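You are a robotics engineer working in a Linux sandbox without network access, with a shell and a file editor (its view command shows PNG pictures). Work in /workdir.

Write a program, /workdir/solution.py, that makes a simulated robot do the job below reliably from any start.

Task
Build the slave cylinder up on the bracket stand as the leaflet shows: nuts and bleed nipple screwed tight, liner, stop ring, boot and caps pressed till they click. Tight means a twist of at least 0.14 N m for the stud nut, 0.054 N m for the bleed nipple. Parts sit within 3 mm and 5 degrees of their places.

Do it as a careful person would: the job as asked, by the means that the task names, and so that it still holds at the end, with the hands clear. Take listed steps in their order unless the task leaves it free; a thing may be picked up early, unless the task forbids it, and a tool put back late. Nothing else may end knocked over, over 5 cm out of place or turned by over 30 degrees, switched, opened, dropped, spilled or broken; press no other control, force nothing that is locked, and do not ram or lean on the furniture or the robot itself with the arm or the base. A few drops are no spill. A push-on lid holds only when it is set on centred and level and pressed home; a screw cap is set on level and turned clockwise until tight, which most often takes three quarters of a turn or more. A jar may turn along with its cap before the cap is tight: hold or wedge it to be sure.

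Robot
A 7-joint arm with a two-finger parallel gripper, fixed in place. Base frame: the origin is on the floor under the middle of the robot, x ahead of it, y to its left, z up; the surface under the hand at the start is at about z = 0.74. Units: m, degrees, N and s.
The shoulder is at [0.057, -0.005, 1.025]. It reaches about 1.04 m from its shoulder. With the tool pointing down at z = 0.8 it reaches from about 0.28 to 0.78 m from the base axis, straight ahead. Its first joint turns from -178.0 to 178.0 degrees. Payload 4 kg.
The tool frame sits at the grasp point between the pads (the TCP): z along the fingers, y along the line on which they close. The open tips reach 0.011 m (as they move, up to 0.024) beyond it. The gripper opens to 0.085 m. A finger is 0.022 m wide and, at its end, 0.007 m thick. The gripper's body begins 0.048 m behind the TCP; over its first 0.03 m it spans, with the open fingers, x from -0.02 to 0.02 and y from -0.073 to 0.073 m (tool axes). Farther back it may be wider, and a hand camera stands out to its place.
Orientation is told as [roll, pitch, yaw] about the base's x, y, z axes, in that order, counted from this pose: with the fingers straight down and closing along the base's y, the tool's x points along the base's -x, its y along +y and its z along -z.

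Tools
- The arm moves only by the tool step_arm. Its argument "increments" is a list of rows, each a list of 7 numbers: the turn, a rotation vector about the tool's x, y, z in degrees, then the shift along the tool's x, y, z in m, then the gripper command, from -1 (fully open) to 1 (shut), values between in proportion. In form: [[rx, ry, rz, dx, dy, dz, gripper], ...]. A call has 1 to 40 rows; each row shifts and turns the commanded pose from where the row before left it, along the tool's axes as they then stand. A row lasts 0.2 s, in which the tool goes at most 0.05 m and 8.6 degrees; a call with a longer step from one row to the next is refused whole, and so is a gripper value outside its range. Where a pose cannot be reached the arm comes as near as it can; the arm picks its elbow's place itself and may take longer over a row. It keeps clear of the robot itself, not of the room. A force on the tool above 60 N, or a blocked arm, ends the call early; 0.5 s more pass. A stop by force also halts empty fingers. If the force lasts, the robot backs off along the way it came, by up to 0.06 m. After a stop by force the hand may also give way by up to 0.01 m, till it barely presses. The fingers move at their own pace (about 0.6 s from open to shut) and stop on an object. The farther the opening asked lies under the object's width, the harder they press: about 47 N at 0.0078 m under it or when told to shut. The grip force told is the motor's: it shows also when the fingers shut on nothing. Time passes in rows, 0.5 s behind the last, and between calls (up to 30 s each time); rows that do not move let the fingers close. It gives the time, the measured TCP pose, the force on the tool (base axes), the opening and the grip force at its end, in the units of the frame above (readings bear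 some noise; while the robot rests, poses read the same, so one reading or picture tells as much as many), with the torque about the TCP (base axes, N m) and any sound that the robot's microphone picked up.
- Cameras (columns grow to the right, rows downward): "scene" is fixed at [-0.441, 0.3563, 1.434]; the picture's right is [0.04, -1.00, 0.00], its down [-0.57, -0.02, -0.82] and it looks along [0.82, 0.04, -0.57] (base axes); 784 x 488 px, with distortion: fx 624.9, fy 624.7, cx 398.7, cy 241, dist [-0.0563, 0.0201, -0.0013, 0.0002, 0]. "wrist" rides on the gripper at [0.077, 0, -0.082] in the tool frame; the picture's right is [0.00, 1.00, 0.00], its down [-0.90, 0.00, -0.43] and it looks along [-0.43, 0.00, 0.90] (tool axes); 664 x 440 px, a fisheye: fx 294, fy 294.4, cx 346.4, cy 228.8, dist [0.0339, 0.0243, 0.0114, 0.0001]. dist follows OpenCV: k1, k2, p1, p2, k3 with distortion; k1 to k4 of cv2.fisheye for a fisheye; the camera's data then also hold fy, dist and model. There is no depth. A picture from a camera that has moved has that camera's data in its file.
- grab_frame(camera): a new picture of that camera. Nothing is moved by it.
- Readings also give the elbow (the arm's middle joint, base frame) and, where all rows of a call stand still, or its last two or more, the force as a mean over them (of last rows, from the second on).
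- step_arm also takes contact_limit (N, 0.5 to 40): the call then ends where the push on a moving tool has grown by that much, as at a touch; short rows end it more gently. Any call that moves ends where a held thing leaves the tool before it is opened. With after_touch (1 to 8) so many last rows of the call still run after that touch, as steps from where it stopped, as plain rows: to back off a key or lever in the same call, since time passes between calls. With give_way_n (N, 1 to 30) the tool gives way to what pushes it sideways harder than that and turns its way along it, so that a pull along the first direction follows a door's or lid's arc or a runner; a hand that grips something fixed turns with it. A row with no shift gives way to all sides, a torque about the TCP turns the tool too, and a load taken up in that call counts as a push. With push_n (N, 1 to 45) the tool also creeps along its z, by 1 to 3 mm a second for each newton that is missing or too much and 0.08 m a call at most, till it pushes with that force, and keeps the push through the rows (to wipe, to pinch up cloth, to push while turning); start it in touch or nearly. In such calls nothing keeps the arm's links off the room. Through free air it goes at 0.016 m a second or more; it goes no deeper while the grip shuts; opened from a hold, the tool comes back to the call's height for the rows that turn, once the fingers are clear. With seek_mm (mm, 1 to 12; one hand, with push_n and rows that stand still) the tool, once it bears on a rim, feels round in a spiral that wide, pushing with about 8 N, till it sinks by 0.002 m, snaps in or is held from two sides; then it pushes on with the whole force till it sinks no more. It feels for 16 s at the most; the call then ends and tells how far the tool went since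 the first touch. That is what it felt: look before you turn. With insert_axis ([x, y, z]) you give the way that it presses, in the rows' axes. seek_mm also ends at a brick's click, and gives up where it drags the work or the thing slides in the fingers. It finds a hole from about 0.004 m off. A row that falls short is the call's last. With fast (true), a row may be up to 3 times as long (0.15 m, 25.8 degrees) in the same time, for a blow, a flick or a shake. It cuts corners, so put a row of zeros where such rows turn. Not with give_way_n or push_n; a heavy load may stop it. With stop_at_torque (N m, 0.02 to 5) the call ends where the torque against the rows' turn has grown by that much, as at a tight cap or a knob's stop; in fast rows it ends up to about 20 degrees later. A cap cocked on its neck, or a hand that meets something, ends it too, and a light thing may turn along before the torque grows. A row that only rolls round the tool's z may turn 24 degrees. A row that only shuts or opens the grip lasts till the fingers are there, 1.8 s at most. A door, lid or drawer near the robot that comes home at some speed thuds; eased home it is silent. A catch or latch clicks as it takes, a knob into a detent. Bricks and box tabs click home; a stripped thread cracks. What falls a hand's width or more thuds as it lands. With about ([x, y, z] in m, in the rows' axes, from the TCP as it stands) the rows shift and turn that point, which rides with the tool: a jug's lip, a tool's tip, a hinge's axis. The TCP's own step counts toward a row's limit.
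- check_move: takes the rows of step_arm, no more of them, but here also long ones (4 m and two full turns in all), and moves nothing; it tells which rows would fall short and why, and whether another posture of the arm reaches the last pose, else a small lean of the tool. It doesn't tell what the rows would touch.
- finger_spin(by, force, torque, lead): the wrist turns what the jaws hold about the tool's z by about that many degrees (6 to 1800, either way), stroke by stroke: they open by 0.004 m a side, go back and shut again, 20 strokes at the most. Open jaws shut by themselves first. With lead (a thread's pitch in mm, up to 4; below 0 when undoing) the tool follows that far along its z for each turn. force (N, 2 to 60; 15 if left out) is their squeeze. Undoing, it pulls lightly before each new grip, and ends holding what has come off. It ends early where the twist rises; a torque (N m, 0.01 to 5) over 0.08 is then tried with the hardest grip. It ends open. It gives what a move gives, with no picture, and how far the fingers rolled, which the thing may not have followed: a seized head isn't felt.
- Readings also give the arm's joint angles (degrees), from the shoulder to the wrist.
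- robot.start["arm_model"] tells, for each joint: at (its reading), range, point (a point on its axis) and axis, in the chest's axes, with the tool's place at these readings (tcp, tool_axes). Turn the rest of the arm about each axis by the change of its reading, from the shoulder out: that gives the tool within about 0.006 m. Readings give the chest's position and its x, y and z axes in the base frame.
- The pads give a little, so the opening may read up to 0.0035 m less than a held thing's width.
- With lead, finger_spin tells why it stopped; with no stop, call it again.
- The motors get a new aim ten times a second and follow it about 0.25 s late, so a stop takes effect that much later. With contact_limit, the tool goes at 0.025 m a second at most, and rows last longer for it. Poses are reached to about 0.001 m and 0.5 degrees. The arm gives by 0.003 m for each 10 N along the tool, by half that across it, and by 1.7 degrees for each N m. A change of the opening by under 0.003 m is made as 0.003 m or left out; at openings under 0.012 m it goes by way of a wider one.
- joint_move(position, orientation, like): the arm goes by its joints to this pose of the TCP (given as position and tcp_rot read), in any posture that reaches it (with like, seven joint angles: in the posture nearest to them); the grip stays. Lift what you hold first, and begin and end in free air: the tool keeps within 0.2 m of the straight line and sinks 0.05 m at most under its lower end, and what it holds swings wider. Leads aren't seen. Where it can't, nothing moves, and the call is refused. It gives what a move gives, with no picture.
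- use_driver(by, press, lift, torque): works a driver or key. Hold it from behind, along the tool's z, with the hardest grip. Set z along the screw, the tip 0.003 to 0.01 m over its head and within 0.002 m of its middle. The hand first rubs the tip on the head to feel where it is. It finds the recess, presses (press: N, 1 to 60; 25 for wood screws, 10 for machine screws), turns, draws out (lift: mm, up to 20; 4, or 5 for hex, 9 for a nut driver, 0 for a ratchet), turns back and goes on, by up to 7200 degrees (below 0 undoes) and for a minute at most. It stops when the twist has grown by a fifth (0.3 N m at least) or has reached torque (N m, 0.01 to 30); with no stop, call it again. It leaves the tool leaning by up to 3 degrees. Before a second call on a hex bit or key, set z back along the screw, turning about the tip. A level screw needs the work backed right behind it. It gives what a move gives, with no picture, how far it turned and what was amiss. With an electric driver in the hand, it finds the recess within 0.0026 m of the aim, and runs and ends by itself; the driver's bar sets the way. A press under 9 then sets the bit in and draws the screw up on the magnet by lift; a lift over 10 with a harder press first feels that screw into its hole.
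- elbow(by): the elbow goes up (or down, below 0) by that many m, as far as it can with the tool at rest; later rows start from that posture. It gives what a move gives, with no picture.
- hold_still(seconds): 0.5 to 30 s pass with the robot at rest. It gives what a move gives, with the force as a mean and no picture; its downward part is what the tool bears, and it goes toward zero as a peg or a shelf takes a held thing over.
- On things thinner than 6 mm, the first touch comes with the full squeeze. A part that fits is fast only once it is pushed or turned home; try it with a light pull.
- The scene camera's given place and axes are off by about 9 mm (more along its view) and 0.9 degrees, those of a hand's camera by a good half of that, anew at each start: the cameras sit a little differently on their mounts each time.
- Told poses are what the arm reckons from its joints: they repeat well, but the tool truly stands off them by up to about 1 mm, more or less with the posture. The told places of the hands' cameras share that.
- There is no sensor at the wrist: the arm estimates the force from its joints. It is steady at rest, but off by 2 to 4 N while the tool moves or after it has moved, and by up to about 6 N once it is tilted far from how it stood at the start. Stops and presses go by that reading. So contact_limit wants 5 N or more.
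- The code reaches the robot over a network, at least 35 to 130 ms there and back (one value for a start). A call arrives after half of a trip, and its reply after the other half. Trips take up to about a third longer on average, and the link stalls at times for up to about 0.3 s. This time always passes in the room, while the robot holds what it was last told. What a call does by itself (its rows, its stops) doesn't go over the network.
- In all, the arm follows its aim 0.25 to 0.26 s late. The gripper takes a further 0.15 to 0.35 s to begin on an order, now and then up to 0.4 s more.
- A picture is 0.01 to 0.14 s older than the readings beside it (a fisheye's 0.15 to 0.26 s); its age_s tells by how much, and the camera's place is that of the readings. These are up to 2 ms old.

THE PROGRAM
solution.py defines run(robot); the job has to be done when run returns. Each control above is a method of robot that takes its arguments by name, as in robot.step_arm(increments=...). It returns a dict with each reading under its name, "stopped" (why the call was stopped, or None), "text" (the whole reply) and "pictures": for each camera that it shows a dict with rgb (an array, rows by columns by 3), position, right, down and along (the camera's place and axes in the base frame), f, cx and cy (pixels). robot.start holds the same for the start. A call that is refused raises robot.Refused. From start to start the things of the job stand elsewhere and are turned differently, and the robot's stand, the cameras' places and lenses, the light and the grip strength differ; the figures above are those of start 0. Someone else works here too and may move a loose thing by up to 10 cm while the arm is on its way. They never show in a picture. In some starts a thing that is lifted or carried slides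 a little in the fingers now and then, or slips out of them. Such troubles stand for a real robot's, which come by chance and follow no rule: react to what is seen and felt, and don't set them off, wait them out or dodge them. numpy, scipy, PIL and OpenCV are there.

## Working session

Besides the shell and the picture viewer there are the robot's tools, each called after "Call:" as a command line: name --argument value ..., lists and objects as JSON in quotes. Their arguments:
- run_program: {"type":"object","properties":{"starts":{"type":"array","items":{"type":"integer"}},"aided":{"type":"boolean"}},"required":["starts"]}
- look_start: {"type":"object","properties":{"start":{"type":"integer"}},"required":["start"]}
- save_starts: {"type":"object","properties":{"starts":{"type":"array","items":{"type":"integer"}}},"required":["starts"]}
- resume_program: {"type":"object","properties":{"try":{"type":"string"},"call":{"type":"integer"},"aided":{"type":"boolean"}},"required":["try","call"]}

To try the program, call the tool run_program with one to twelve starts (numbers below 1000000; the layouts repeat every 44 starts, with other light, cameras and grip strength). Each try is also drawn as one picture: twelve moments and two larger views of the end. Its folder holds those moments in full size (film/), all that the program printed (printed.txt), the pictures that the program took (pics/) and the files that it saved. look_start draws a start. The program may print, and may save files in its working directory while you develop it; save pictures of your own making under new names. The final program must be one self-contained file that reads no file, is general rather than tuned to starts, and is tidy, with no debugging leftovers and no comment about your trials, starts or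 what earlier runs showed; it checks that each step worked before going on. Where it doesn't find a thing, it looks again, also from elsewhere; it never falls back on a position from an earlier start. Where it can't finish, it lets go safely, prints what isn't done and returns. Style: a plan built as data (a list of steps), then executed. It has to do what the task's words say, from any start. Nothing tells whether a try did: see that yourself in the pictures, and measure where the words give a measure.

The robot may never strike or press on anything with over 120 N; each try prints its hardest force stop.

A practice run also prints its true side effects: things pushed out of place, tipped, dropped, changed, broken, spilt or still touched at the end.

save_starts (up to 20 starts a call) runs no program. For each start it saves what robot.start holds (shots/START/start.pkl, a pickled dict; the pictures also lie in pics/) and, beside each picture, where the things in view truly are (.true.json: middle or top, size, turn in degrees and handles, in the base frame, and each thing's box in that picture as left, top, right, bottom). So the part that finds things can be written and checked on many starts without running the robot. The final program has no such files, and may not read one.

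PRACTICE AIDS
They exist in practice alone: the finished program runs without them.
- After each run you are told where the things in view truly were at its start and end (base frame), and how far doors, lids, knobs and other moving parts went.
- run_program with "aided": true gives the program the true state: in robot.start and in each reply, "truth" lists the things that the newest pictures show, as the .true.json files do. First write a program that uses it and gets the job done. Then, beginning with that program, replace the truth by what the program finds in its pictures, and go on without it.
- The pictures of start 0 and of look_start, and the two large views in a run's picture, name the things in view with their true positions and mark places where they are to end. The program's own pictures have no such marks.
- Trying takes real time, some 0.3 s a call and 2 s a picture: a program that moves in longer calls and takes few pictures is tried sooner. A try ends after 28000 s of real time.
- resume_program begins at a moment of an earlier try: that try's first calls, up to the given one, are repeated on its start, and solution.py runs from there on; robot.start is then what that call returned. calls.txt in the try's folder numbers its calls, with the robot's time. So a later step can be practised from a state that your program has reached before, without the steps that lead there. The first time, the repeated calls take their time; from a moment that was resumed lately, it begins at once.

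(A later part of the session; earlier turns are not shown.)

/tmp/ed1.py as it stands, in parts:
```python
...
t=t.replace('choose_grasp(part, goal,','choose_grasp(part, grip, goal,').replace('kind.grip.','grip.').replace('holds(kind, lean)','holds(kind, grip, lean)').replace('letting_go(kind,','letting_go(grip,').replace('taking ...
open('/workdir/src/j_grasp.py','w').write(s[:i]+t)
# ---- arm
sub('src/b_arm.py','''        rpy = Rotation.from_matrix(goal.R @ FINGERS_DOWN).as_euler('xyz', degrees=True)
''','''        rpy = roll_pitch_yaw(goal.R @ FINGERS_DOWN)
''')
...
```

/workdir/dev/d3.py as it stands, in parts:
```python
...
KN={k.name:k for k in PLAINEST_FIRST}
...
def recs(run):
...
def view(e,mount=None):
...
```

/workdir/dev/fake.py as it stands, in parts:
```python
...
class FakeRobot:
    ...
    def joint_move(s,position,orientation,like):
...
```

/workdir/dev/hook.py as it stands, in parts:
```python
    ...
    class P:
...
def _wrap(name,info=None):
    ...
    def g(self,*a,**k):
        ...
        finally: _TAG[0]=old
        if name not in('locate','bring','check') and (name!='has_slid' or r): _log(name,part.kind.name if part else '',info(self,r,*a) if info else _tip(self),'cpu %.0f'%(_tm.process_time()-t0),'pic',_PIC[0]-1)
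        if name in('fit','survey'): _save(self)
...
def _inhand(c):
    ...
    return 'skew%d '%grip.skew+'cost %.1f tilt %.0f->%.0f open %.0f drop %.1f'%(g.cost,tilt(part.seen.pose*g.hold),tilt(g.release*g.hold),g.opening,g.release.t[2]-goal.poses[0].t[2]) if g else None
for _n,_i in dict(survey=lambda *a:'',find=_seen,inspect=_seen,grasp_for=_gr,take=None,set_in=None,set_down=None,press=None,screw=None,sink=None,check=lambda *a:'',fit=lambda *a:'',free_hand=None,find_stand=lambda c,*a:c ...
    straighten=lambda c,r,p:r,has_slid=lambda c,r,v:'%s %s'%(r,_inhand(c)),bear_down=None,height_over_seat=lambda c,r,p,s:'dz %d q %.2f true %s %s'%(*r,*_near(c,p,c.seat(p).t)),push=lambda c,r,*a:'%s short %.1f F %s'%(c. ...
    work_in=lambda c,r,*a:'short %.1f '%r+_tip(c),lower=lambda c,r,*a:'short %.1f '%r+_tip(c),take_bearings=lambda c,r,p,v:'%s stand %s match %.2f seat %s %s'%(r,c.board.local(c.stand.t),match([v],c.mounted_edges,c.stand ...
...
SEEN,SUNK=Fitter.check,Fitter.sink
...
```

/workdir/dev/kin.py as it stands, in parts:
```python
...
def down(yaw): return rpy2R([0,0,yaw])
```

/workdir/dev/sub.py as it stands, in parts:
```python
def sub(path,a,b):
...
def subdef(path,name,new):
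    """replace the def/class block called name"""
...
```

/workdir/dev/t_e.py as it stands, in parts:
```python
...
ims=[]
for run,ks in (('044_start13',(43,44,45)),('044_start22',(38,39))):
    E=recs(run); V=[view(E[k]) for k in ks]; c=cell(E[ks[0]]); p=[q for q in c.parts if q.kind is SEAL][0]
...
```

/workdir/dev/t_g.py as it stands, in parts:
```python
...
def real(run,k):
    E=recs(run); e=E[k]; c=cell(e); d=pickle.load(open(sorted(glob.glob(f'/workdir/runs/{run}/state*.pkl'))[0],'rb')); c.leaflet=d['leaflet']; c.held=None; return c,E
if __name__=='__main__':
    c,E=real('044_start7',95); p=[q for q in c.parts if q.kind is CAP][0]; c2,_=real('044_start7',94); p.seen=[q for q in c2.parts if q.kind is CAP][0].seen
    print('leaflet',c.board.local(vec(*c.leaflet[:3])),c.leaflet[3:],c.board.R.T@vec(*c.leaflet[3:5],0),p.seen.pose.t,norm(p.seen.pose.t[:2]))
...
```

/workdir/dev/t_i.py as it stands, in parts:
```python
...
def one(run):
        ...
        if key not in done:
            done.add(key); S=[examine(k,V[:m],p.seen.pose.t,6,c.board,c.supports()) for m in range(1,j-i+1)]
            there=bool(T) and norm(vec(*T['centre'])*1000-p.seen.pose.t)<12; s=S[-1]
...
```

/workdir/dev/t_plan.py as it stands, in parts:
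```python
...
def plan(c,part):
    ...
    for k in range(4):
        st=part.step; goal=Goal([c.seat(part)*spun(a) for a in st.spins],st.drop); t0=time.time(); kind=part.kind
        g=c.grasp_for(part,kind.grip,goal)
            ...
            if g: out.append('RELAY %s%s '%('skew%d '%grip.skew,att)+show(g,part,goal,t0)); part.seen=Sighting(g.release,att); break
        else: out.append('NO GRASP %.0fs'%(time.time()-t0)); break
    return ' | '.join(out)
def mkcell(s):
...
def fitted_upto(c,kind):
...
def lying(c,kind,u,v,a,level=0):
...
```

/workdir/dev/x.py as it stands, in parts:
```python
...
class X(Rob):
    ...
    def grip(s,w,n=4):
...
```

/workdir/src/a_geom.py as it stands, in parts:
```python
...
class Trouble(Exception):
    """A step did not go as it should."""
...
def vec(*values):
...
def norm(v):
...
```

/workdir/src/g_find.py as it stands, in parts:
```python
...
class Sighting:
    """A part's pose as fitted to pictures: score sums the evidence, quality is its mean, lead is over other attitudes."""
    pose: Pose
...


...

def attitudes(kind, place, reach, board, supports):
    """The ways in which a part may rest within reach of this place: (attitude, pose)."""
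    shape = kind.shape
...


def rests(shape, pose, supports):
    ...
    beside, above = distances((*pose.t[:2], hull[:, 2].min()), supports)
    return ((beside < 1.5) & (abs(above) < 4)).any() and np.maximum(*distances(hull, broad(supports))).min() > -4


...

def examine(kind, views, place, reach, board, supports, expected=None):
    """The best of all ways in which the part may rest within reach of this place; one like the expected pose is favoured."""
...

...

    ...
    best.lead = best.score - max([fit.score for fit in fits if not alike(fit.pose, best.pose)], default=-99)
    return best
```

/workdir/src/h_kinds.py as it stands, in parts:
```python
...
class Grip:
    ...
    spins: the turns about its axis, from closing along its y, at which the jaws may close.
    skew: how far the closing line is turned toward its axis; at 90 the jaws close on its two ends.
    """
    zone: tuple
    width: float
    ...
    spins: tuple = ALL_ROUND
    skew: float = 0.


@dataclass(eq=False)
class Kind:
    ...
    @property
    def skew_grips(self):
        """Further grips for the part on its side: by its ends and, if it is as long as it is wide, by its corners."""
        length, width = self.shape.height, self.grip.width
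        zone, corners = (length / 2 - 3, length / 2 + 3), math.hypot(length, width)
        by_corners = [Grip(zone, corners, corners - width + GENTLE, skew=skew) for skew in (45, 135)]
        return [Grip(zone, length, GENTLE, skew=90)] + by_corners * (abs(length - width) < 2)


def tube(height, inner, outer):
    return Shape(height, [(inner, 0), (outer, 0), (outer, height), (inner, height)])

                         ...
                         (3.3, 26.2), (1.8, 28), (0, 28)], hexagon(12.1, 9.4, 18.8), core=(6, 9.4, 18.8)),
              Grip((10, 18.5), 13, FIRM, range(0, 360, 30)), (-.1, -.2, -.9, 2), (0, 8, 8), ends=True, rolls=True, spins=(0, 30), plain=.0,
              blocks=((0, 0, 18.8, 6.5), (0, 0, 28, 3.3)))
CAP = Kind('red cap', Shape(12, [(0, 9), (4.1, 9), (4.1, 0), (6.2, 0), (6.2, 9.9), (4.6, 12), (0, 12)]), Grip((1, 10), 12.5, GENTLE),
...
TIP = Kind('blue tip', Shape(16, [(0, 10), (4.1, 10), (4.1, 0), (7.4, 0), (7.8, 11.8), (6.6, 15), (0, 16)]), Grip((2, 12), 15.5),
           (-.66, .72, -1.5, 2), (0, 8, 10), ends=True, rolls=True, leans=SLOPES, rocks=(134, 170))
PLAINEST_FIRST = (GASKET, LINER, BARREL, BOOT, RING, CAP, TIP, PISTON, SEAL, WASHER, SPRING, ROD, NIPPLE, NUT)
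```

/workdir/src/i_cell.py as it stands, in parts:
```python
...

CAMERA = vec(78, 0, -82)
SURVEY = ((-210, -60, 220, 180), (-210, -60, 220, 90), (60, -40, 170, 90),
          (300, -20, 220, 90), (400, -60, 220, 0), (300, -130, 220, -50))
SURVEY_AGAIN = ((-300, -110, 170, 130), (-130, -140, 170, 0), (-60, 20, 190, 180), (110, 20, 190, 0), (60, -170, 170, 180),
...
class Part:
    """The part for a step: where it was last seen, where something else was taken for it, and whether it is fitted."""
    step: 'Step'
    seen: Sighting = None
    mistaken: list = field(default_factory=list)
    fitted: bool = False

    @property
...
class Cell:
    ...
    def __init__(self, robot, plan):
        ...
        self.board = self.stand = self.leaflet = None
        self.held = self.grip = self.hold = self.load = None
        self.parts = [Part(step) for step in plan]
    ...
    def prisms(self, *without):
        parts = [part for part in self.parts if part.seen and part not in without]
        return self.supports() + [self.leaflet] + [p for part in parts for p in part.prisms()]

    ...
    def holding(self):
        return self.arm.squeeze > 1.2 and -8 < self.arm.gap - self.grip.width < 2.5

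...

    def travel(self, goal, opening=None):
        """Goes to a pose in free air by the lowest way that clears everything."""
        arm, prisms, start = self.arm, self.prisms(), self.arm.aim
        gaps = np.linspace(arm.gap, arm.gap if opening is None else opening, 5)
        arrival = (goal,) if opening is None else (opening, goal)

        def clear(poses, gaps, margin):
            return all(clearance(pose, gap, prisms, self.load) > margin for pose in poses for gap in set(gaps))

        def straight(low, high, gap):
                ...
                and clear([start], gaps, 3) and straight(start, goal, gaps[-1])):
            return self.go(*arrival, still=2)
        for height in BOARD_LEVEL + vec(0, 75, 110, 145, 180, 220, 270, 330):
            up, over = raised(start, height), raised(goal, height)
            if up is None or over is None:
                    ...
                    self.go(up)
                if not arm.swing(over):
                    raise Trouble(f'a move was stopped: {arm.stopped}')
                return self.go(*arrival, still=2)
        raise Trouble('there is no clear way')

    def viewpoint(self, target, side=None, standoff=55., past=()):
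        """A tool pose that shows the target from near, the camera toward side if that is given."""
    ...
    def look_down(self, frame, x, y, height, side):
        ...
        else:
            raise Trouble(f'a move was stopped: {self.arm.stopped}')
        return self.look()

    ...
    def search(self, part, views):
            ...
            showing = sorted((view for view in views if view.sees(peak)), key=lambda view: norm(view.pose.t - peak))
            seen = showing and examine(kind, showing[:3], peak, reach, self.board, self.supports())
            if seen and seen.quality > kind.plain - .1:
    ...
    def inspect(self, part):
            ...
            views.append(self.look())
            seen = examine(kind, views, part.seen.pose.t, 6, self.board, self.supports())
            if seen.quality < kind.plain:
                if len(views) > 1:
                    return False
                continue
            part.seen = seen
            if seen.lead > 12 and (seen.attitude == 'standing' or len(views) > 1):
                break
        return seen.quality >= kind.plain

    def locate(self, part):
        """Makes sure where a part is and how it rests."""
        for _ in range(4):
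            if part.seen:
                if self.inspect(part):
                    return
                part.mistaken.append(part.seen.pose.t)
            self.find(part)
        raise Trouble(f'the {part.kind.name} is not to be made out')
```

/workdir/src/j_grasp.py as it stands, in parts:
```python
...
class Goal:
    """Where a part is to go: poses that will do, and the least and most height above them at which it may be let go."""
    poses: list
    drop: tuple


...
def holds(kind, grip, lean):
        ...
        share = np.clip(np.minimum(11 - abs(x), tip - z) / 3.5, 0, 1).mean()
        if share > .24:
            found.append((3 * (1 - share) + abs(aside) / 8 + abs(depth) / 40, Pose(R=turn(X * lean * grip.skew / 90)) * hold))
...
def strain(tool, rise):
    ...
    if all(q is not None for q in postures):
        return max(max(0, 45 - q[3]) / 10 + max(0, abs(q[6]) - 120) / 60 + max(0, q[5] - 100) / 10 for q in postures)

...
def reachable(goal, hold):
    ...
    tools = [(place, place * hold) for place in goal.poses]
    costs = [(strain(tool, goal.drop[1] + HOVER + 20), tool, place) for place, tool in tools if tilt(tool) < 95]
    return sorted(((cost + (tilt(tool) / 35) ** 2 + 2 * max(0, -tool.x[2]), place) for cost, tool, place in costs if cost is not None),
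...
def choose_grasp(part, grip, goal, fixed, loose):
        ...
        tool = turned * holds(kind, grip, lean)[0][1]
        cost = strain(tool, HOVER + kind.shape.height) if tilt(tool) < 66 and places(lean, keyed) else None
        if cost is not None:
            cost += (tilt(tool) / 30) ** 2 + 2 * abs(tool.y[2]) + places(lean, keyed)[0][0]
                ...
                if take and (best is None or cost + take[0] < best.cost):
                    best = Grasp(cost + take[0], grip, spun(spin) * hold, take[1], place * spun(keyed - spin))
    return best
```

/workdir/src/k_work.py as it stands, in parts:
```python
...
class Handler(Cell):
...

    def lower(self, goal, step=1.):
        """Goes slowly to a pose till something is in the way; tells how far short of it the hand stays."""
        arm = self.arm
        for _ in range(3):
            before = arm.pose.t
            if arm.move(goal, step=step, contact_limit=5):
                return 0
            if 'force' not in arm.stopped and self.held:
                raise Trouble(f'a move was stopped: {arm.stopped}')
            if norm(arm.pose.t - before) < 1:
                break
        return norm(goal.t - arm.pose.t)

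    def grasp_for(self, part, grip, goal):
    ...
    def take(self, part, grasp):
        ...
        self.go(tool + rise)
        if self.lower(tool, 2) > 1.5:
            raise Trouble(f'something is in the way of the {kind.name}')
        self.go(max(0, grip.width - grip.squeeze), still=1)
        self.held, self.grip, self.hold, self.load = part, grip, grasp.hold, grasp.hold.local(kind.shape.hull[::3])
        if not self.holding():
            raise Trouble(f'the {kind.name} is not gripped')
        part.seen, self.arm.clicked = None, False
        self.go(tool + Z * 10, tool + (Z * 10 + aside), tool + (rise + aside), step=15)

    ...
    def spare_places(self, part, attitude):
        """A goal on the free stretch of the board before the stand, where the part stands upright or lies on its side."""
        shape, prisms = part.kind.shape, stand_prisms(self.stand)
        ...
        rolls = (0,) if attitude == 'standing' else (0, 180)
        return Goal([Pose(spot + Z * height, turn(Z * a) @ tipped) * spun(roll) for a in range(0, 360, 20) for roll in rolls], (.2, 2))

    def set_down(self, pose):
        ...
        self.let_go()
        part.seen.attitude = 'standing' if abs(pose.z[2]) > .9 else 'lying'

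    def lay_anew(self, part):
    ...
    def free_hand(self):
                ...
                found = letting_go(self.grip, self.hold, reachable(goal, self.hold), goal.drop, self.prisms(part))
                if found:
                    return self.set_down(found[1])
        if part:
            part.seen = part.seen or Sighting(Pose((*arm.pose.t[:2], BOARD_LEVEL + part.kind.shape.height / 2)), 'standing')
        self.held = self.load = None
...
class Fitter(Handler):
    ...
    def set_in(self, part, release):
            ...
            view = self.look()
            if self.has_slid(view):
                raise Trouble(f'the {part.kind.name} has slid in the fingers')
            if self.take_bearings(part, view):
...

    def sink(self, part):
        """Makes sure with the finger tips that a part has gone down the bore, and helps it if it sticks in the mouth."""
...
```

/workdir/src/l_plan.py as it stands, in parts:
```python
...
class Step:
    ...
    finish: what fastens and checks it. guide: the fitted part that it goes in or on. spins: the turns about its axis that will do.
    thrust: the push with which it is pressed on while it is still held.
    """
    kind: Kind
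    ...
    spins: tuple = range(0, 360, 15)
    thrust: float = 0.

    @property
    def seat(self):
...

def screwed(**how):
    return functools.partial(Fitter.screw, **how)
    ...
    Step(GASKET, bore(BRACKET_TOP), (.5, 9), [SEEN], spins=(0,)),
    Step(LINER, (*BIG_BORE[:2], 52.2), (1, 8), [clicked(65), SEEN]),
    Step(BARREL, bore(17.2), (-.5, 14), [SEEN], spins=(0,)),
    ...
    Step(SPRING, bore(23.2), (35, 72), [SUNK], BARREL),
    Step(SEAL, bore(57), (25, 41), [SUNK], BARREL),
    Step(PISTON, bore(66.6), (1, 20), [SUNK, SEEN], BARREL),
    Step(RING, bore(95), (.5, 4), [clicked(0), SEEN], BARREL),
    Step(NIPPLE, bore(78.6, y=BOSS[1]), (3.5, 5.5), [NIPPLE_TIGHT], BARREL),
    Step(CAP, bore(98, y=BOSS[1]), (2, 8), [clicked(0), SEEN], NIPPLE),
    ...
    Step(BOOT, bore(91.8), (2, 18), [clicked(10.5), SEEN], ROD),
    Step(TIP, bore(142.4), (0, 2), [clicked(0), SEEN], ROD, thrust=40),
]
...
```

View /workdir/pics/t.png

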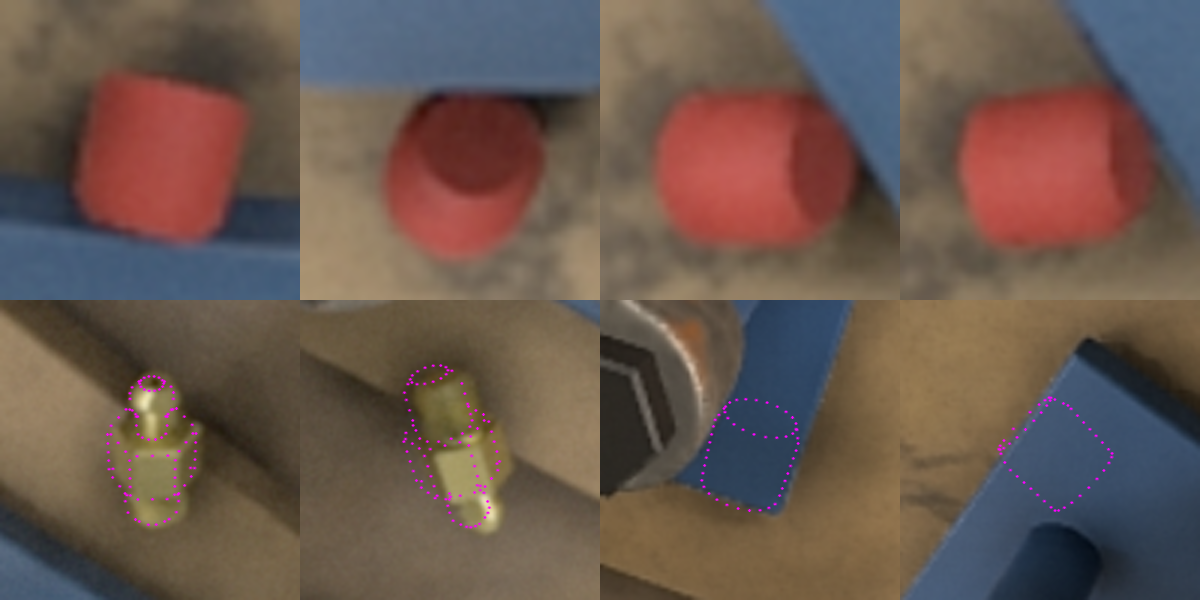

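```bash
cd /workdir && for k in liner "stop ring" "red cap" boot; do echo $k $(grep -h -B1 "press $k" runs/044_*/log.txt | grep "push True" | awk '{print $6}'); done; python - <<'E'
import sys; sys.path.insert(0,'dev')
from sub import *
# perception: leaning at any step
subdef('src/g_find.py','attitudes','''def attitudes(kind, place, reach, supports):
    """The ways in which a part may rest within reach of this place: (attitude, pose)."""
    shape = kind.shape
    beside, above = (column[:, 0] for column in distances(place * (1, 1, 0), supports if shape.height < 30 else broad(supports)))
    floor = max(-above[beside < -shape.radius - 8])
    levels = {round(level, 1) for level in -above[beside < reach] if floor - .1 < level < BOARD_LEVEL + BRACKET_TOP + 1}
    ends = (0, 180) if kind.ends else (0,)
    ways = [('standing', level, tilt, 0) for level in levels for tilt in ends]
    if kind.rolls:
        ways += [('lying', level, 90, way) for level in levels for way in range(0, 180 * len(ends), 15)]
    ways += [('leaning', level, tilt, way) for level in levels for tilt in kind.rocks for way in range(0, 360, 30)]
    if ((beside < shape.radius + 8) & (-above > floor + 1)).any():
        ways += [('leaning', floor, tilt - end, way) for tilt in kind.leans for end in ends for way in range(0, 360, 24)]
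    for attitude, level, tilt, way in ways:
        for spin in kind.spins if abs(tilt) < 5 or tilt == 180 or shape.wire else (90,):
            R = turn(Z * way) @ turn(Y * tilt) @ turn(Z * spin)
            yield attitude, Pose((*place[:2], level - (shape.hull @ R[2]).min()), R)
''')
sub('src/g_find.py',"abs(tilt) < 5 or tilt == 180 or shape.wire","attitude == 'standing' or shape.wire")
sub('src/g_find.py',"(beside < 1.5) & (abs(above) < 4)","(beside < 4) & (abs(above) < 4)")
sub('src/g_find.py',"reach, board, supports, expected","reach, supports, expected")
sub('src/g_find.py',"attitudes(kind, place, reach, board, supports):\n        scores","attitudes(kind, place, reach, supports):\n        scores")
sub('src/i_cell.py',"peak, reach, self.board, self.supports())","peak, reach, self.supports())")
sub('dev/t_i.py',"6,c.board,c.supports())","6,c.supports())")
sub('src/h_kinds.py',"ends=True, rolls=True, spins=(0, 30), plain=.0,\n              blocks","ends=True, rolls=True, leans=(62, 76),\n              spins=(0, 30), plain=.0, blocks")
sub('src/h_kinds.py',"leans=SLOPES, rocks=(134, 170))","leans=SLOPES, rocks=(134, 170), plain=.3)")
# grips
sub('src/h_kinds.py','''close on its two ends.
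''','''close on its two ends.
    play: how far the pads' middle may be beside the part's.
''')
sub('src/h_kinds.py',"    skew: float = 0.\n","    skew: float = 0.\n    play: float = 8.\n")
subdef('src/h_kinds.py','skew_grips','''    def skew_grips(self):
        """Further grips for the part on its side: squarely by its ends and, unless it is flat, askew."""
        length, hull, grips = self.shape.height, self.shape.hull, []
        for skew in (90, 75, 105, 60, 120, 45, 135) if length > self.grip.width - 2 else (90,):
            beside, across = (hull @ turn(X * (skew - 90)))[:, 1:].T
            play = 8 if skew == 90 else 10 - abs(beside[[across.argmin(), across.argmax()]]).max()
            span = np.ptp(across)
            grips.append(Grip((length / 2 - 3, length / 2 + 3), span, max(0, span - length) + GENTLE, skew=skew, play=max(0, play)))
        return grips
''')
sub('src/j_grasp.py',"        if share > .24:","        if share > .24 and abs(aside) <= grip.play:")
sub('src/j_grasp.py',"        return max(max(0, 45 - q[3]) / 10 + max(0, abs(q[6]) - 120) / 60 + max(0, q[5] - 100) / 10 for q in postures)",
"""        return max((np.maximum(0, vec(45 - q[3], q[3] - 125, abs(q[4]) - 130, q[5] - 100, abs(q[6]) - 120)) / (10, 10, 40, 10, 60)).sum()
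                   for q in postures)""")
sub('src/j_grasp.py','''and the least and most height above them at which it may be let go."""
    poses: list
    drop: tuple
''','''the least and most height above them at which it may be let go,
    and how far the fingers may lean then."""
    poses: list
    drop: tuple
    slant: float = 95.
''')
sub('src/j_grasp.py',"if tilt(tool) < 95]","if tilt(tool) < goal.slant]")
sub('src/j_grasp.py',"        cost = strain(tool, HOVER + kind.shape.height) if tilt(tool) < 66 and places(lean, keyed) else None\n",
"""        allowed = tilt(tool) < 53 and sum(angle(tool.z, barred) < 12 for barred in part.barred) < 2
        cost = strain(tool, HOVER + kind.shape.height) if allowed and places(lean, keyed) else None
""")
sub('src/j_grasp.py',"    return best\n\n\n\n" if open('src/j_grasp.py').read().endswith("return best\n\n\n\n") else "place * spun(keyed - spin))\n    return best","place * spun(keyed - spin))\n    return best") if False else None
s=open('src/j_grasp.py').read().rstrip('\n')+'''


def shoves(part, prisms, far=30.):
    """The ways to push a part along the ground with the back of a finger, most promising first: (tool pose, shift)."""
    hull, middle = part.seen.pose(part.kind.shape.hull), part.seen.pose.t
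    floor, found = hull[:, 2].min(), []
    walls = [p for p in prisms if p[2] > floor + 3]
    for way in map(heading, range(0, 360, 15)):
        room = [np.maximum(*distances(hull + way * k, walls)).min() for k in np.linspace(0, far, 6)]
        if min(room) < min(room[0], 2) - 2:
            continue
        behind = middle + way * (((hull - middle) @ way).min() - 14)
        for R in sorted((R for R in LOOKS if abs(R[:, 1] @ way) > .93), key=lambda R: R[2, 2] - abs(R[:, 1] @ way))[:60]:
            tool = Pose(vec(*behind[:2], floor) - R[:, 2] * tip_reach(0), R)
            track = [tool + way * k for k in np.linspace(0, far + 7, 4)]
            if strain(track[0], 40) is not None and strain(track[-1], 40) is not None:
                lift = max(lift_needed(pose, 0, prisms, margin=1.5) for pose in track)
                if lift < middle[2] - floor + 1:
                    outward = way @ unit(middle * (1, 1, 0)) * np.clip(norm(middle[:2]) / 200 - 2.7, -1, 1)
                    found.append((tilt(tool) / 24 + outward - min(room[-1], 25) / 10, tool + Z * lift, way * far))
                    break
    return [(tool, shift) for _, tool, shift in sorted(found, key=lambda option: option[0])]
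'''
open('src/j_grasp.py','w').write(s)
# arm
subdef('src/b_arm.py','swing','''    def swing(self, goal, joints=None, halvings=2):
        """Goes to a pose by the joints, which also puts the elbow back on top; in halves where the way is refused.
        False if no way is found."""
        joints = posture(goal) if joints is None else joints
        if joints is None or halvings < 0:
            return False
        rpy = roll_pitch_yaw(goal.R @ FINGERS_DOWN)
        try:
            self.read(self.robot.joint_move(position=(goal.t / 1000).tolist(), orientation=rpy, like=joints.tolist()))
        except self.robot.Refused:
            half = (self.joints + joints) / 2
            return self.swing(tool_pose(half), half, halvings - 1) and self.swing(goal, joints, halvings - 1)
        self.aim = self.pose if self.stopped else goal
        if self.stopped:
            raise Trouble(f'a move was stopped: {self.stopped}')
        return True
''')
# cell
sub('src/i_cell.py','''    """The part for a step: where it was last seen, where something else was taken for it, and whether it is fitted."""
    step: 'Step'
    seen: Sighting = None
    mistaken: list = field(default_factory=list)
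    fitted: bool = False
''','''    """The part for a step: where it was last seen, where something else was taken for it, whether it is fitted,
    the directions in which the hand met something on its way to it, and the pose in which the hand laid it down."""
    step: 'Step'
    seen: Sighting = None
    mistaken: list = field(default_factory=list)
    fitted: bool = False
    barred: list = field(default_factory=list)
    laid: Pose = None
''')
sub('src/i_cell.py',"CAMERA = vec(78, 0, -82)\n","CAMERA = vec(78, 0, -82)\nARM_BASE = prism(Pose(), *SHOULDER[:2], 1080, 50)\n")
sub('src/i_cell.py',"return self.supports() + [self.leaflet] + [p","return self.supports() + [self.leaflet, ARM_BASE] + [p")
sub('src/i_cell.py',"-8 < self.arm.gap - self.grip.width < 2.5","2 < self.arm.gap < self.grip.width + 2.5")
sub('src/i_cell.py','''    def travel(self, goal, opening=None):
        """Goes to a pose in free air by the lowest way that clears everything."""
''','''    def travel(self, goal, opening=None):
        """Goes to a pose in free air, directly or else by way of a pose high over the bench."""
        high = Pose(vec(*self.stand.t[:2], BOARD_LEVEL + 300), axes(-Z, -self.stand.t * (1, 1, 0)))
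        if not (self.cross(goal, opening) or self.cross(high) and self.cross(goal, opening)):
            raise Trouble('there is no clear way')

    def cross(self, goal, opening=None):
        """Goes to a pose by the lowest way that clears everything. False if there is none."""
''')
sub('src/i_cell.py',"            return self.go(*arrival, still=2)\n        for height","            self.go(*arrival, still=2)\n            return True\n        for height")
sub('src/i_cell.py','''                if not arm.swing(over):
                    raise Trouble(f'a move was stopped: {arm.stopped}')
                return self.go(*arrival, still=2)
        raise Trouble('there is no clear way')
''','''                if not arm.swing(over):
                    return False
                self.go(*arrival, still=2)
                return True
        return False
''')
sub('src/i_cell.py',"            raise Trouble(f'a move was stopped: {self.arm.stopped}')\n        return self.look()","            raise Trouble('there is no way to a view of the bench')\n        return self.look()")
sub('src/i_cell.py','''            seen = examine(kind, views, part.seen.pose.t, 6, self.board, self.supports())
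            if seen.quality < kind.plain:
                if len(views) > 1:
                    return False
                continue
            part.seen = seen
            if seen.lead > 12 and (seen.attitude == 'standing' or len(views) > 1):
                break
''','''            seen = examine(kind, views, part.seen.pose.t, 6, self.supports(), part.laid)
            if seen.quality >= kind.plain:
                part.seen = seen
                if seen.lead > 10 and (seen.attitude == 'standing' or len(views) > 1):
                    break
            elif len(views) > 1 and seen.quality < kind.plain - .15:
                break
''')
subdef('src/i_cell.py','locate','''    def locate(self, part):
        """Makes sure where a part is and how it rests."""
        for searched in range(5):
            if part.seen:
                if self.inspect(part):
                    return
                if searched:
                    part.mistaken.append(part.seen.pose.t)
            part.laid = None
            self.find(part)
        raise Trouble(f'the {part.kind.name} is not to be made out')
''')
E
cd dev && time python t_i.py new | grep -v "wrong 0.*false $"
```

```text
liner
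stop ring
red cap
boot
liner        n13 wrong 1 plain 0.20 q min -0.14 p25 0.50 med 0.64 lead 307 err z -0.4 xy 0.8 | false -0.43/-0.41
boot         n 5 wrong 0 plain 0.20 q min 0.37 p25 0.83 med 0.83 lead 132 err z 0.0 xy 0.8 | false -0.37/-0.33
red cap      n11 wrong 0 plain 0.20 q min 0.49 p25 0.62 med 0.76 lead  13 err z -0.5 xy 0.8 | false 0.15/-0.20 -0.07/-0.28 -0.03/-0.17 0.00/-0.13 0.05/-0.07 0.03/-0.10 0.11/-0.12 0.17/0.03
blue tip     n 6 wrong 0 plain 0.30 q min 0.42 p25 0.89 med 0.99 lead  21 err z 0.1 xy 0.8 | false -0.02/0.03 0.22/-0.25 -0.08/-0.23 0.54/0.23 0.05/-0.14 0.22/-0.13 -0.25/-0.25 -0.08/-0.25 -0.29/-0.38
cup seal     n15 wrong 0 plain 0.08 q min 0.49 p25 0.65 med 0.85 lead  28 err z -0.2 xy 0.9 | false 0.01/-0.05 -0.28/-0.38 -0.12/-0.26 -0.16/-0.30 0.06/-0.15 -0.08/-0.22 -0.15/-0.25 -0.22/-0.37 -0.36/-0.45
rod          n 6 wrong 0 plain 0.00 q min 0.39 p25 0.41 med 0.44 lead 122 err z -0.0 xy 0.9 | false 0.94/0.94 0.46/0.46 0.96/0.96
bleed nipple n14 wrong 0 plain 0.00 q min 0.11 p25 0.14 med 0.20 lead  19 err z -0.5 xy 0.7 | false 0.06/-0.08 0.31/-0.10
start38 16 liner (0, 86) [-0.1  -0.14] [67. 10.]
real	1m20.084s
user	2m35.516s
sys	0m1.156s
```

```bash
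cd /workdir && grep -h "push True" runs/044_*/log.txt -A1 | awk '/push True/{s=$6} /press/{print $4,s}' | sort | awk '{a[$1]=a[$1]" "$2} END{for(k in a)print k,a[k]}'; cd dev; cat > t_n2.py <<'E'
from d3 import *
for s in (0,2,7,9,12,15,17,26):
    E=recs(f'044_start{s}')
    for i,e in enumerate(E):
        if e['name']=='set_in bleed nipple':
            v=view(e); pose=v.tool*Pose(*e['state']['hold'][1:]).inverse(); T=[t for t in e['truth'] if t['name']=='bleed nipple']
            level=unit(np.cross(Z,v.tool.y)); across=unit(np.cross(pose.t-v.pose.t,v.tool.y)); slides=np.arange(-12,12.1,.4)
            rated=[rate(NIPPLE.shape,[v],pose*spun(spin)+v.tool.y*y,slides[:,None]*across) for spin in (0,30) for y in (-.4,0,.4)]
            q=np.max([a/max(n,25) for a,n in rated],0); d=vec(*T[0]['centre'])*1000-pose.t
            print(s,i,'gap %.1f tilt %.0f'%(e['gap'],tilt(v.tool)),'true level %.1f z %.1f'%(d@level,d[2]),'meas %.1f q %.2f q0 %.2f q1.7 %.2f'%(slides[q.argmax()]/(level@across),q.max(),q[abs(slides)<.9].max(),q[abs(slides)<1.7].max()))
E
python t_n2.py
```

```text
0 59 gap 12.0 tilt 80 true level 0.8 z 0.7 meas 1.7 q 0.21 q0 0.17 q1.7 0.21
2 51 gap 12.5 tilt 80 true level 3.6 z 1.2 meas 3.2 q 0.28 q0 -0.04 q1.7 0.08
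7 51 gap 14.1 tilt 50 true level 1.3 z 0.7 meas 0.8 q 0.16 q0 0.16 q1.7 0.16
7 63 gap 14.1 tilt 50 true level 0.9 z 1.0 meas 0.8 q 0.09 q0 0.09 q1.7 0.09
9 54 gap 12.5 tilt 80 true level 1.5 z 1.3 meas 2.1 q 0.19 q0 -0.15 q1.7 0.19
12 53 gap 14.1 tilt 90 true level 0.7 z 0.6 meas 0.6 q -0.01 q0 -0.01 q1.7 -0.01
15 57 gap 12.5 tilt 80 true level 3.5 z 1.1 meas 3.3 q 0.29 q0 -0.12 q1.7 0.12
15 69 gap 12.5 tilt 80 true level 3.4 z 1.9 meas 3.3 q 0.24 q0 -0.01 q1.7 0.02
15 81 gap 12.0 tilt 80 true level 1.9 z 0.9 meas 2.2 q 0.26 q0 0.12 q1.7 0.26
17 69 gap 12.4 tilt 80 true level 1.5 z 0.6 meas 2.2 q 0.09 q0 0.04 q1.7 0.09
26 52 gap 14.0 tilt 50 true level 0.0 z 1.4 meas -10.4 q 0.17 q0 0.15 q1.7 0.15
```

```bash
cd /workdir && cat runs/044_*/log.txt | awk '$3=="set_in"{k=$4} $3=="push" && $4=="True"{a[k]=a[k]" "$6} END{for(k in a)print k,a[k]}'; python - <<'E'
import sys; sys.path.insert(0,'dev')
from sub import *
W='src/k_work.py'
subdef(W,'lower','''    def lower(self, goal, step=1.):
        """Goes slowly to a pose till something is in the way; tells how far short of it the hand stays."""
        arm = self.arm
        for _ in range(3):
            before = arm.pose.t
            if arm.move(goal, step=step, contact_limit=5):
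                return 0
            if 'force' not in arm.stopped and self.held and not self.holding():
                raise Trouble(f'a move was stopped: {arm.stopped}')
            if norm(arm.pose.t - before) < 1:
                break
        return norm(goal.t - arm.pose.t)
''')
sub(W,'''        if self.lower(tool, 2) > 1.5:
            raise Trouble(f'something is in the way of the {kind.name}')
''','''        if self.lower(tool, 2) > 1.5:
            part.barred.append(tool.z)
            raise Trouble(f'something is in the way of the {kind.name}')
''')
sub(W,"        part.seen, self.arm.clicked = None, False\n","        part.seen, part.laid, part.barred, self.origin, self.arm.clicked = None, None, [], pose, False\n")
sub('src/i_cell.py',"self.held = self.grip = self.hold = self.load = None","self.held = self.grip = self.hold = self.load = self.origin = None")
subdef(W,'has_slid','''    def shows_in_hand(self, view, shifts):
        """How well a view shows the held part after each of these shifts from its place between the pads."""
        kind, pose = self.held.kind, view.tool * self.hold.inverse()
        spins = NIPPLE.spins if kind is NIPPLE else (0,)
        rated = [rate(kind.shape, [view], pose * spun(spin) + view.tool.y * y, shifts) for spin in spins for y in (-.4, 0, .4)]
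        return np.max([scores / max(count, 25) for scores, count in rated], 0)

    def follow_roll(self, view):
        """Corrects the hold on a hexagon that has rolled from its corners onto its flats."""
        shifts = np.arange(-4.5, 4.6, .3)[:, None] * unit(np.cross(Z, view.tool.y))
        pose = view.tool * self.hold.inverse() + shifts[self.shows_in_hand(view, shifts).argmax()]
        self.hold = pose.inverse() * view.tool

    def has_slid(self, view):
        """Whether a view shows the held part plainly off its place between the pads."""
        slides, sight = np.arange(-12, 12.1, .4), (view.tool * self.hold.inverse()).t - view.pose.t
        quality = self.shows_in_hand(view, slides[:, None] * unit(np.cross(sight, view.tool.y)))
        return quality.max() > max(.1, quality[abs(slides) < 1.7].max() + .2)
''')
sub(W,"            if self.has_slid(view):\n","            if part.kind is NIPPLE and self.arm.gap < part.kind.grip.width:\n                self.follow_roll(view)\n            if self.has_slid(view):\n")
sub(W,"""        part.seen.attitude = 'standing' if abs(pose.z[2]) > .9 else 'lying'
""","""        part.seen.attitude, part.laid = 'standing' if abs(pose.z[2]) > .9 else 'lying', pose
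""")
subdef(W,'lay_anew','''    def nudge(self, part):
        """Pushes a part toward free room with the shut jaws."""
        for tool, shift in shoves(part, self.prisms(part))[:1]:
            self.travel(tool + Z * 40, 0)
            self.lower(tool, 2)
            if self.arm.pose.t[2] < tool.t[2] + 3:
                start = self.arm.aim
                self.arm.move(start + shift + unit(shift) * 7, step=2, contact_limit=8)
                part.seen.pose += unit(shift) * max(0, norm(self.arm.pose.t - start.t) - 7)
                self.go(self.arm.aim + unit(shift) * -4)
            part.barred = []
            return self.go(self.arm.aim + Z * 40)
        raise Trouble(f'the {part.kind.name} cannot be gripped where it is')

    def lay_anew(self, part):
        """Takes a part and sets it down again, upright if that can be done and else on its side; failing both, nudges it."""
        kind = part.kind
        grips = [kind.grip] * kind.rolls + kind.skew_grips * (kind.rolls and abs(part.seen.pose.z[2]) < .8)
        for grip, attitude in [(kind.grip, 'standing')] + [(grip, 'lying') for grip in grips]:
            grasp = self.grasp_for(part, grip, self.spare_places(part, attitude))
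            if grasp:
                self.take(part, grasp)
                return self.set_down(grasp.release)
        self.nudge(part)
''')
sub(W,'''                if found:
                    return self.set_down(found[1])
''','''                if found:
                    return self.set_down(found[1])
            return self.set_down(self.origin)
''')
sub(W,"        for _ in range(4):\n            self.locate(part)\n            grasp = self.grasp_for(part, part.kind.grip, Goal([self.seat(part) * spun(spin) for spin in part.step.spins], part.step.drop))\n",
"        step = part.step\n        for _ in range(6):\n            self.locate(part)\n            grasp = self.grasp_for(part, part.kind.grip, Goal([self.seat(part) * spun(a) for a in step.spins], step.drop, step.slant))\n")
sub(W,'''    def sink(self, part):''','''    def level(self, part, gap):
        """Pushes lightly on a wide part from changing sides, first across the way it was held, till it lies level."""
        top, across = self.seat(part).t + Z * part.kind.shape.height / 2, bearing(self.arm.aim.y @ self.stand.R)
        for spin in across + vec(0, 90, 45, 135, 0, 90):
            tool = self.upright(top, [gap], (spin, spin + 180), part)
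            self.travel(tool + Z * 35, gap)
            if self.lower(tool + -Z * 4) < 7.5:
                return self.go(tool + Z * 35)
            self.bear_down(tool, 15)
            self.go(tool + Z * 35)
        raise Trouble(f'the {part.kind.name} lies askew')

    def sink(self, part):''')
L='src/l_plan.py'
sub(L,"    thrust: the push with which it is pressed on while it is still held.\n","    thrust: the push with which it is pressed on while it is still held. slant: how far the fingers may lean as they set it in.\n")
sub(L,"    thrust: float = 0.\n","    thrust: float = 0.\n    slant: float = 95.\n")
sub(L,"[clicked(65), SEEN]","[levelled(65), clicked(65), SEEN]")
sub(L,"def screwed(","def levelled(gap):\n    return functools.partial(Fitter.level, gap=gap)\n\n\ndef screwed(")
sub(L,"(25, 41), [SUNK], BARREL)","(25, 39.5), [SUNK], BARREL, slant=25)")
sub(L,"(3.5, 5.5)","(3, 4.6)")
sub('dev/hook.py',"has_slid=","level=None,nudge=None,follow_roll=lambda c,*a:_inhand(c),has_slid=")
sub('dev/t_plan.py',"st.spins],st.drop)","st.spins],st.drop,st.slant)")
sub('dev/t_plan.py',"        else: out.append('NO GRASP %.0fs'%(time.time()-t0)); break",
"""        else:
            S=shoves(part,c.prisms(part))
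            if not S: out.append('NO GRASP %.0fs'%(time.time()-t0)); break
            out.append('NUDGE %s tilt %.0f %.0fs'%((S[0][1]@c.board.R).round(),tilt(S[0][0]),time.time()-t0)); part.seen.pose+=S[0][1]""")
sub('dev/t_plan.py',"Part(st" ,"Part(st") if False else None
E
cd dev; cat > t_x.py <<'E'
from t_g import *
def standing(c,kind,u,v,tl=0,a=0,level=0):
    R=c.board.R@turn(Z*a)@turn(Y*tl); return Sighting(Pose(c.board((u,v,level-(kind.shape.hull@R[2]).min())),R),'standing')
def job(a):
    if len(a)==3:
        c,E=real(a[0],a[1]); p=[q for q in c.parts if q.kind.name==a[2]][0]
        if a[0].endswith('0'): p.seen=examine(CAP,[view(E[k]) for k in (70,71,72)],p.seen.pose.t,6,c.supports())
        return str(a)+plan(c,p)
    s,k,u,v,lev,h,tl=a; kind=KN[k]; c=mkcell(s); p=fitted_upto(c,kind); p.seen=lying(c,kind,u,v,h,lev) if tl==90 else standing(c,kind,u,v,tl,h,lev); return str(a)+plan(c,p)
from multiprocessing import Pool
if __name__=='__main__':
  J=[('044_start7',94,'red cap'),('044_start8',53,'bleed nipple'),('044_start15',102,'blue tip'),('044_start0',72,'red cap'),('044_start22',40,'cup seal'),('044_start13',42,'cup seal')]
  J+=[(4,'bleed nipple',350,-188,0,h,90) for h in (0,90,180,270)]+[(4,'cup seal',400,0,0,0,0),(4,'cup seal',400,0,0,0,180),(8,'bleed nipple',440,-100,-12,125,90),(8,'bleed nipple',441,-100,-12,135,90),(12,'bleed nipple',-42,93,0,45,90)]
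  with Pool(2) as P:
    for r in P.imap(job,J): print(r.replace('cost ','').replace('tilt ','').replace('open ','o').replace('drop ','d'))
E
time python t_x.py
```

```text
red  19.8 18.4 19.0 19.7 19.9
liner  14.9 15.1 19.1 7.7 18.7 20.1 9.3 18.2 16.4 19.8 17.0
boot  20.3 19.9 20.3 20.3 20.1
stop  20.1 20.0 19.9 21.0 20.8 20.4 20.7 21.0 21.0
('044_start7', 94, 'red cap')NO GRASP 16s
('044_start8', 53, 'bleed nipple')RELAY skew75 lying 1.5 1->0 o40 d0.2 25.2s | 8.6 10->80 o25 d4.1 1.2s
('044_start15', 102, 'blue tip')11.5 46->90 o28 d0.0 0.4s
('044_start0', 72, 'red cap')5.1 11->50 o24 d5.2 7.1s
('044_start22', 40, 'cup seal')RELAY skew0 lying 0.3 10->10 o36 d0.2 4.3s | RELAY skew0 lying 0.1 0->0 o36 d0.2 10.7s | RELAY skew0 standing 7.0 20->70 o36 d1.6 2.8s | 2.7 0->0 o36 d38.7 1.7s
('044_start13', 42, 'cup seal')RELAY skew0 lying 8.4 20->70 o36 d1.9 7.4s | RELAY skew0 standing 8.0 22->70 o36 d1.3 5.7s | 3.5 0->0 o36 d38.7 2.0s
(4, 'bleed nipple', 350, -188, 0, 0, 90)8.3 10->80 o25 d4.0 3.1s
(4, 'bleed nipple', 350, -188, 0, 90, 90)8.3 10->80 o25 d4.0 3.0s
(4, 'bleed nipple', 350, -188, 0, 180, 90)8.3 10->80 o25 d4.0 3.5s
(4, 'bleed nipple', 350, -188, 0, 270, 90)8.0 50->40 o25 d3.1 3.2s
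(4, 'cup seal', 400, 0, 0, 0, 0)2.7 0->0 o36 d38.7 1.3s
(4, 'cup seal', 400, 0, 0, 0, 180)RELAY skew0 lying 7.5 20->70 o36 d0.2 3.7s | RELAY skew0 standing 7.0 20->70 o36 d1.6 2.7s | 2.7 0->0 o36 d38.7 1.3s
(8, 'bleed nipple', 440, -100, -12, 125, 90)NO GRASP 29s
(8, 'bleed nipple', 441, -100, -12, 135, 90)RELAY skew45 lying 0.1 0->0 o35 d0.2 25.5s | 8.6 10->80 o25 d4.1 1.0s
(12, 'bleed nipple', -42, 93, 0, 45, 90)RELAY skew0 lying 6.5 31->10 o25 d0.2 16.7s | 7.3 10->80 o25 d4.1 2.0s
real	1m37.691s
user	2m56.287s
sys	0m4.015s
```

```bash
cd /workdir && python - <<'E'
import sys; sys.path.insert(0,'dev')
from sub import *
W='src/k_work.py'
sub(W,'''        return Goal([Pose(spot + Z * height, turn(Z * a) @ tipped) * spun(roll) for a in range(0, 360, 20) for roll in rolls], (.2, 2))''',
'''        ways = bearing(-spot) + (np.arange(0, 360, 20) if attitude == 'standing' else np.arange(-90, 91, 15))
        return Goal([Pose(spot + Z * height, turn(Z * way) @ tipped) * spun(roll) for way in ways for roll in rolls], (.2, 2))''')
sub(W,'''where the part stands upright or lies on its side."""''','''where the part stands upright, or lies on its side
        with its top toward the robot, ready to be stood up."""''')
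sub('src/l_plan.py',"ROD, thrust=40)","ROD, thrust=40, slant=55)")
E
cd dev; cat > t_y.py <<'E'
from t_x import *
c,E=real('044_start7',94); part=[q for q in c.parts if q.kind is CAP][0]; prisms=c.prisms(part); far=30
hull, middle = part.seen.pose(part.kind.shape.hull), part.seen.pose.t
floor=hull[:,2].min(); walls = [p for p in prisms if p[2] > floor + 3]
for w in range(0,360,15):
    way=heading(w); room = [np.maximum(*distances(hull + way * k, walls)).min() for k in np.linspace(0, far, 6)]
    if min(room) < min(room[0], 2) - 2: continue
    behind = middle + way * (((hull - middle) @ way).min() - 14); out=[]
    for R in sorted((R for R in LOOKS if abs(R[:, 1] @ way) > .93), key=lambda R: R[2, 2] - abs(R[:, 1] @ way)):
            tool = Pose(vec(*behind[:2], floor) - R[:, 2] * tip_reach(0), R)
            track = [tool + way * k for k in np.linspace(0, far + 7, 4)]
            if strain(track[0], 40) is not None and strain(track[-1], 40) is not None:
                out.append((round(max(lift_needed(pose, 0, prisms, margin=1.5) for pose in track),1),round(tilt(tool))))
    print((way@c.board.R).round(2),np.round(room),len(out),sorted(out)[:3])
E
python t_y.py
```

```text
[0.71 0.71 0.  ] [ 0.  5.  9. 13. 17. 22.] 20 [(np.float64(41.9), 24), (np.float64(41.9), 24), (np.float64(42.0), 12)]
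[0.5  0.87 0.  ] [ 0.  6. 11. 16. 21. 26.] 8 [(np.float64(41.0), 24), (np.float64(41.0), 24), (np.float64(46.5), 24)]
[0.26 0.97 0.  ] [ 0.  6. 12. 18. 24. 29.] 14 [(np.float64(18.2), 24), (np.float64(18.2), 24), (np.float64(52.0), 24)]
[-0.  1.  0.] [ 0.  6. 12. 18. 24. 30.] 16 [(np.float64(23.9), 24), (np.float64(23.9), 24), (np.float64(31.2), 24)]
[-0.26  0.97  0.  ] [ 0.  6. 12. 18. 24. 29.] 30 [(np.float64(16.1), 12), (np.float64(16.1), 12), (np.float64(16.2), 12)]
[-0.5   0.87  0.  ] [ 0.  6. 11. 16. 21. 26.] 34 [(np.float64(15.8), 12), (np.float64(15.8), 12), (np.float64(16.1), 12)]
[-0.71  0.71  0.  ] [ 0.  5.  9. 13. 17. 22.] 46 [(np.float64(15.8), 12), (np.float64(15.8), 12), (np.float64(15.9), 12)]
[-0.87  0.5   0.  ] [ 0.  3.  6.  9. 12. 15.] 44 [(np.float64(15.8), 12), (np.float64(16.1), 12), (np.float64(16.1), 12)]
[-0.97  0.26  0.  ] [0. 2. 4. 5. 7. 8.] 40 [(np.float64(16.1), 12), (np.float64(16.2), 12), (np.float64(16.2), 12)]
[-1. -0.  0.] [0. 0. 0. 0. 0. 0.] 34 [(np.float64(15.9), 12), (np.float64(15.9), 12), (np.float64(16.2), 12)]
[1. 0. 0.] [0. 0. 0. 0. 0. 1.] 34 [(np.float64(15.9), 12), (np.float64(15.9), 12), (np.float64(16.2), 12)]
[0.97 0.26 0.  ] [0. 2. 4. 5. 7. 8.] 30 [(np.float64(15.9), 12), (np.float64(15.9), 12), (np.float64(16.2), 12)]
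[0.87 0.5  0.  ] [ 0.  3.  6.  9. 12. 15.] 22 [(np.float64(15.9), 12), (np.float64(15.9), 12), (np.float64(42.0), 12)]
```

```bash
cd /workdir && python - <<'E'
import sys; sys.path.insert(0,'dev')
from sub import *
subdef('src/j_grasp.py','shoves','''def choose_shove(part, prisms, far=30.):
    """The best way to push a part along the ground with the back of a finger: (tool pose, direction), or None."""
    hull, middle = part.seen.pose(part.kind.shape.hull), part.seen.pose.t
    floor, options = hull[:, 2].min(), []
    walls = [p for p in prisms if p[2] > floor + 3]
    for way in map(heading, range(0, 360, 15)):
        room = [np.maximum(*distances(hull + way * k, walls)).min() for k in np.linspace(0, far, 6)]
        if min(room) > min(room[0], 2) - 2:
            behind = vec(*middle[:2], floor) + way * (((hull - middle) @ way).min() - 14)
            cost = way @ unit(middle * (1, 1, 0)) * np.clip(norm(middle[:2]) / 200 - 2.7, -1, 1) - min(room[-1], 25) / 10
            for R, aside in itertools.product(LOOKS[abs(LOOKS[:, :, 1] @ way) > .95], (0, -6, 6, -11, 11)):
                tool = Pose(behind - R @ (aside, 0, tip_reach(0)), R)
                options.append((cost + tilt(tool) / 24 + abs(aside) / 10, tool, way))
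    for _, tool, way in sorted(options, key=lambda option: option[0]):
        track = [tool + way * k for k in np.linspace(0, far + 7, 4)]
        if all(strain(pose, 40) is not None for pose in track[::3]):
            lifts = list(itertools.takewhile(lambda lift: lift < middle[2] - floor + 1,
                                             (lift_needed(pose, 0, prisms, margin=1.2) for pose in track)))
            if len(lifts) == len(track):
                return tool + Z * max(lifts), way * far
    return None
''')
sub('src/j_grasp.py',"(tool pose, direction), or None","(tool pose, shift), or None")
subdef('src/k_work.py','nudge','''    def nudge(self, part):
        """Pushes a part toward free room with the shut jaws."""
        arm, shove = self.arm, choose_shove(part, self.prisms(part))
        if not shove:
            raise Trouble(f'the {part.kind.name} cannot be gripped where it is')
        tool, shift = shove
        self.travel(tool + Z * 40, 0)
        if self.lower(tool, 2) < 3:
            arm.move(arm.aim + (shift + unit(shift) * 7), step=2, contact_limit=8)
            part.seen.pose += unit(shift) * max(0, (arm.pose.t - tool.t) @ unit(shift) - 7)
            self.go(arm.aim + unit(shift) * -4)
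        self.go(arm.aim + Z * 40)
        part.barred = []
''')
sub('dev/t_plan.py',"S=shoves(part,c.prisms(part))","S=[x for x in [choose_shove(part,c.prisms(part))] if x]")
E
cd dev; python - <<'E'
from t_x import *
J=[('044_start7',94,'red cap'),(8,'bleed nipple',440,-100,-12,125,90),('044_start15',102,'blue tip'),('044_start22',40,'cup seal'),('044_start13',42,'cup seal'),(14,'cup seal',400,0,0,0,180),(36,'cup seal',400,0,0,0,180),(2,'blue tip',400,0,0,0,90),(7,'blue tip',400,0,0,0,180),(38,'red cap',400,0,0,0,180),(3,'red cap',436,-60,-12,90,90),(3,'red cap',436,-60,-12,0,90),(3,'piston',300,107,-12,0,90),(3,'spring',300,107,-12,0,90)]
with Pool(2) as P:
    for r in P.imap(job,J): print(r.replace('cost ','').replace('tilt ','').replace('open ','o').replace('drop ','d'))
E
```

```text
('044_start7', 94, 'red cap')NUDGE [-30.  -0.   0.] 24 18s | RELAY skew0 lying 4.2 14->10 o24 d0.2 6.6s | 6.3 40->50 o24 d2.2 2.1s
(8, 'bleed nipple', 440, -100, -12, 125, 90)NUDGE [  8. -29.   0.] 0 31s | RELAY skew0 lying 1.6 0->0 o18 d0.2 14.2s | 7.4 10->80 o25 d4.1 1.9s
('044_start15', 102, 'blue tip')RELAY skew0 lying 2.2 36->10 o28 d0.2 2.9s | 6.1 40->50 o28 d0.0 0.6s
('044_start22', 40, 'cup seal')RELAY skew0 lying 0.3 10->10 o36 d0.2 4.3s | RELAY skew0 standing 7.0 20->70 o36 d1.6 3.2s | 2.7 0->0 o36 d38.7 1.7s
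('044_start13', 42, 'cup seal')NUDGE [  8. -29.   0.] 0 9s | NUDGE [  8. -29.   0.] 0 9s | NUDGE [  8. -29.   0.] 0 9s | NUDGE [  8. -29.   0.] 0 9s
(14, 'cup seal', 400, 0, 0, 0, 180)RELAY skew0 lying 9.1 50->40 o36 d1.5 6.6s | RELAY skew0 standing 6.8 30->60 o36 d1.9 1.6s | 3.5 0->0 o36 d38.7 1.5s
(36, 'cup seal', 400, 0, 0, 0, 180)RELAY skew0 lying 8.9 50->40 o36 d1.5 4.9s | RELAY skew0 standing 6.3 30->60 o36 d1.9 1.5s | 2.7 0->0 o36 d38.7 1.2s
(2, 'blue tip', 400, 0, 0, 0, 90)RELAY skew0 standing 10.3 20->70 o28 d1.9 7.8s | 0.2 0->0 o28 d0.0 0.4s
(7, 'blue tip', 400, 0, 0, 0, 180)RELAY skew0 lying 7.2 30->60 o28 d0.2 4.5s | 5.5 40->50 o28 d0.0 0.3s
(38, 'red cap', 400, 0, 0, 0, 180)NUDGE [-21. -21.   0.] 0 9s | NUDGE [-21. -21.   0.] 0 9s | NUDGE [-21. -21.   0.] 0 9s | NUDGE [-21. -21.   0.] 0 9s
(3, 'red cap', 436, -60, -12, 90, 90)RELAY skew90 lying 1.0 0->0 o24 d0.2 22.0s | 6.4 40->50 o24 d2.2 1.4s
(3, 'red cap', 436, -60, -12, 0, 90)8.4 10->80 o24 d2.2 2.7s
(3, 'piston', 300, 107, -12, 0, 90)RELAY skew0 lying 8.5 36->30 o37 d0.2 19.0s | 6.7 30->60 o37 d19.5 1.4s
(3, 'spring', 300, 107, -12, 0, 90)RELAY skew90 lying 0.1 0->0 o46 d0.2 17.8s | 8.4 14->80 o36 d64.9 0.3s
```

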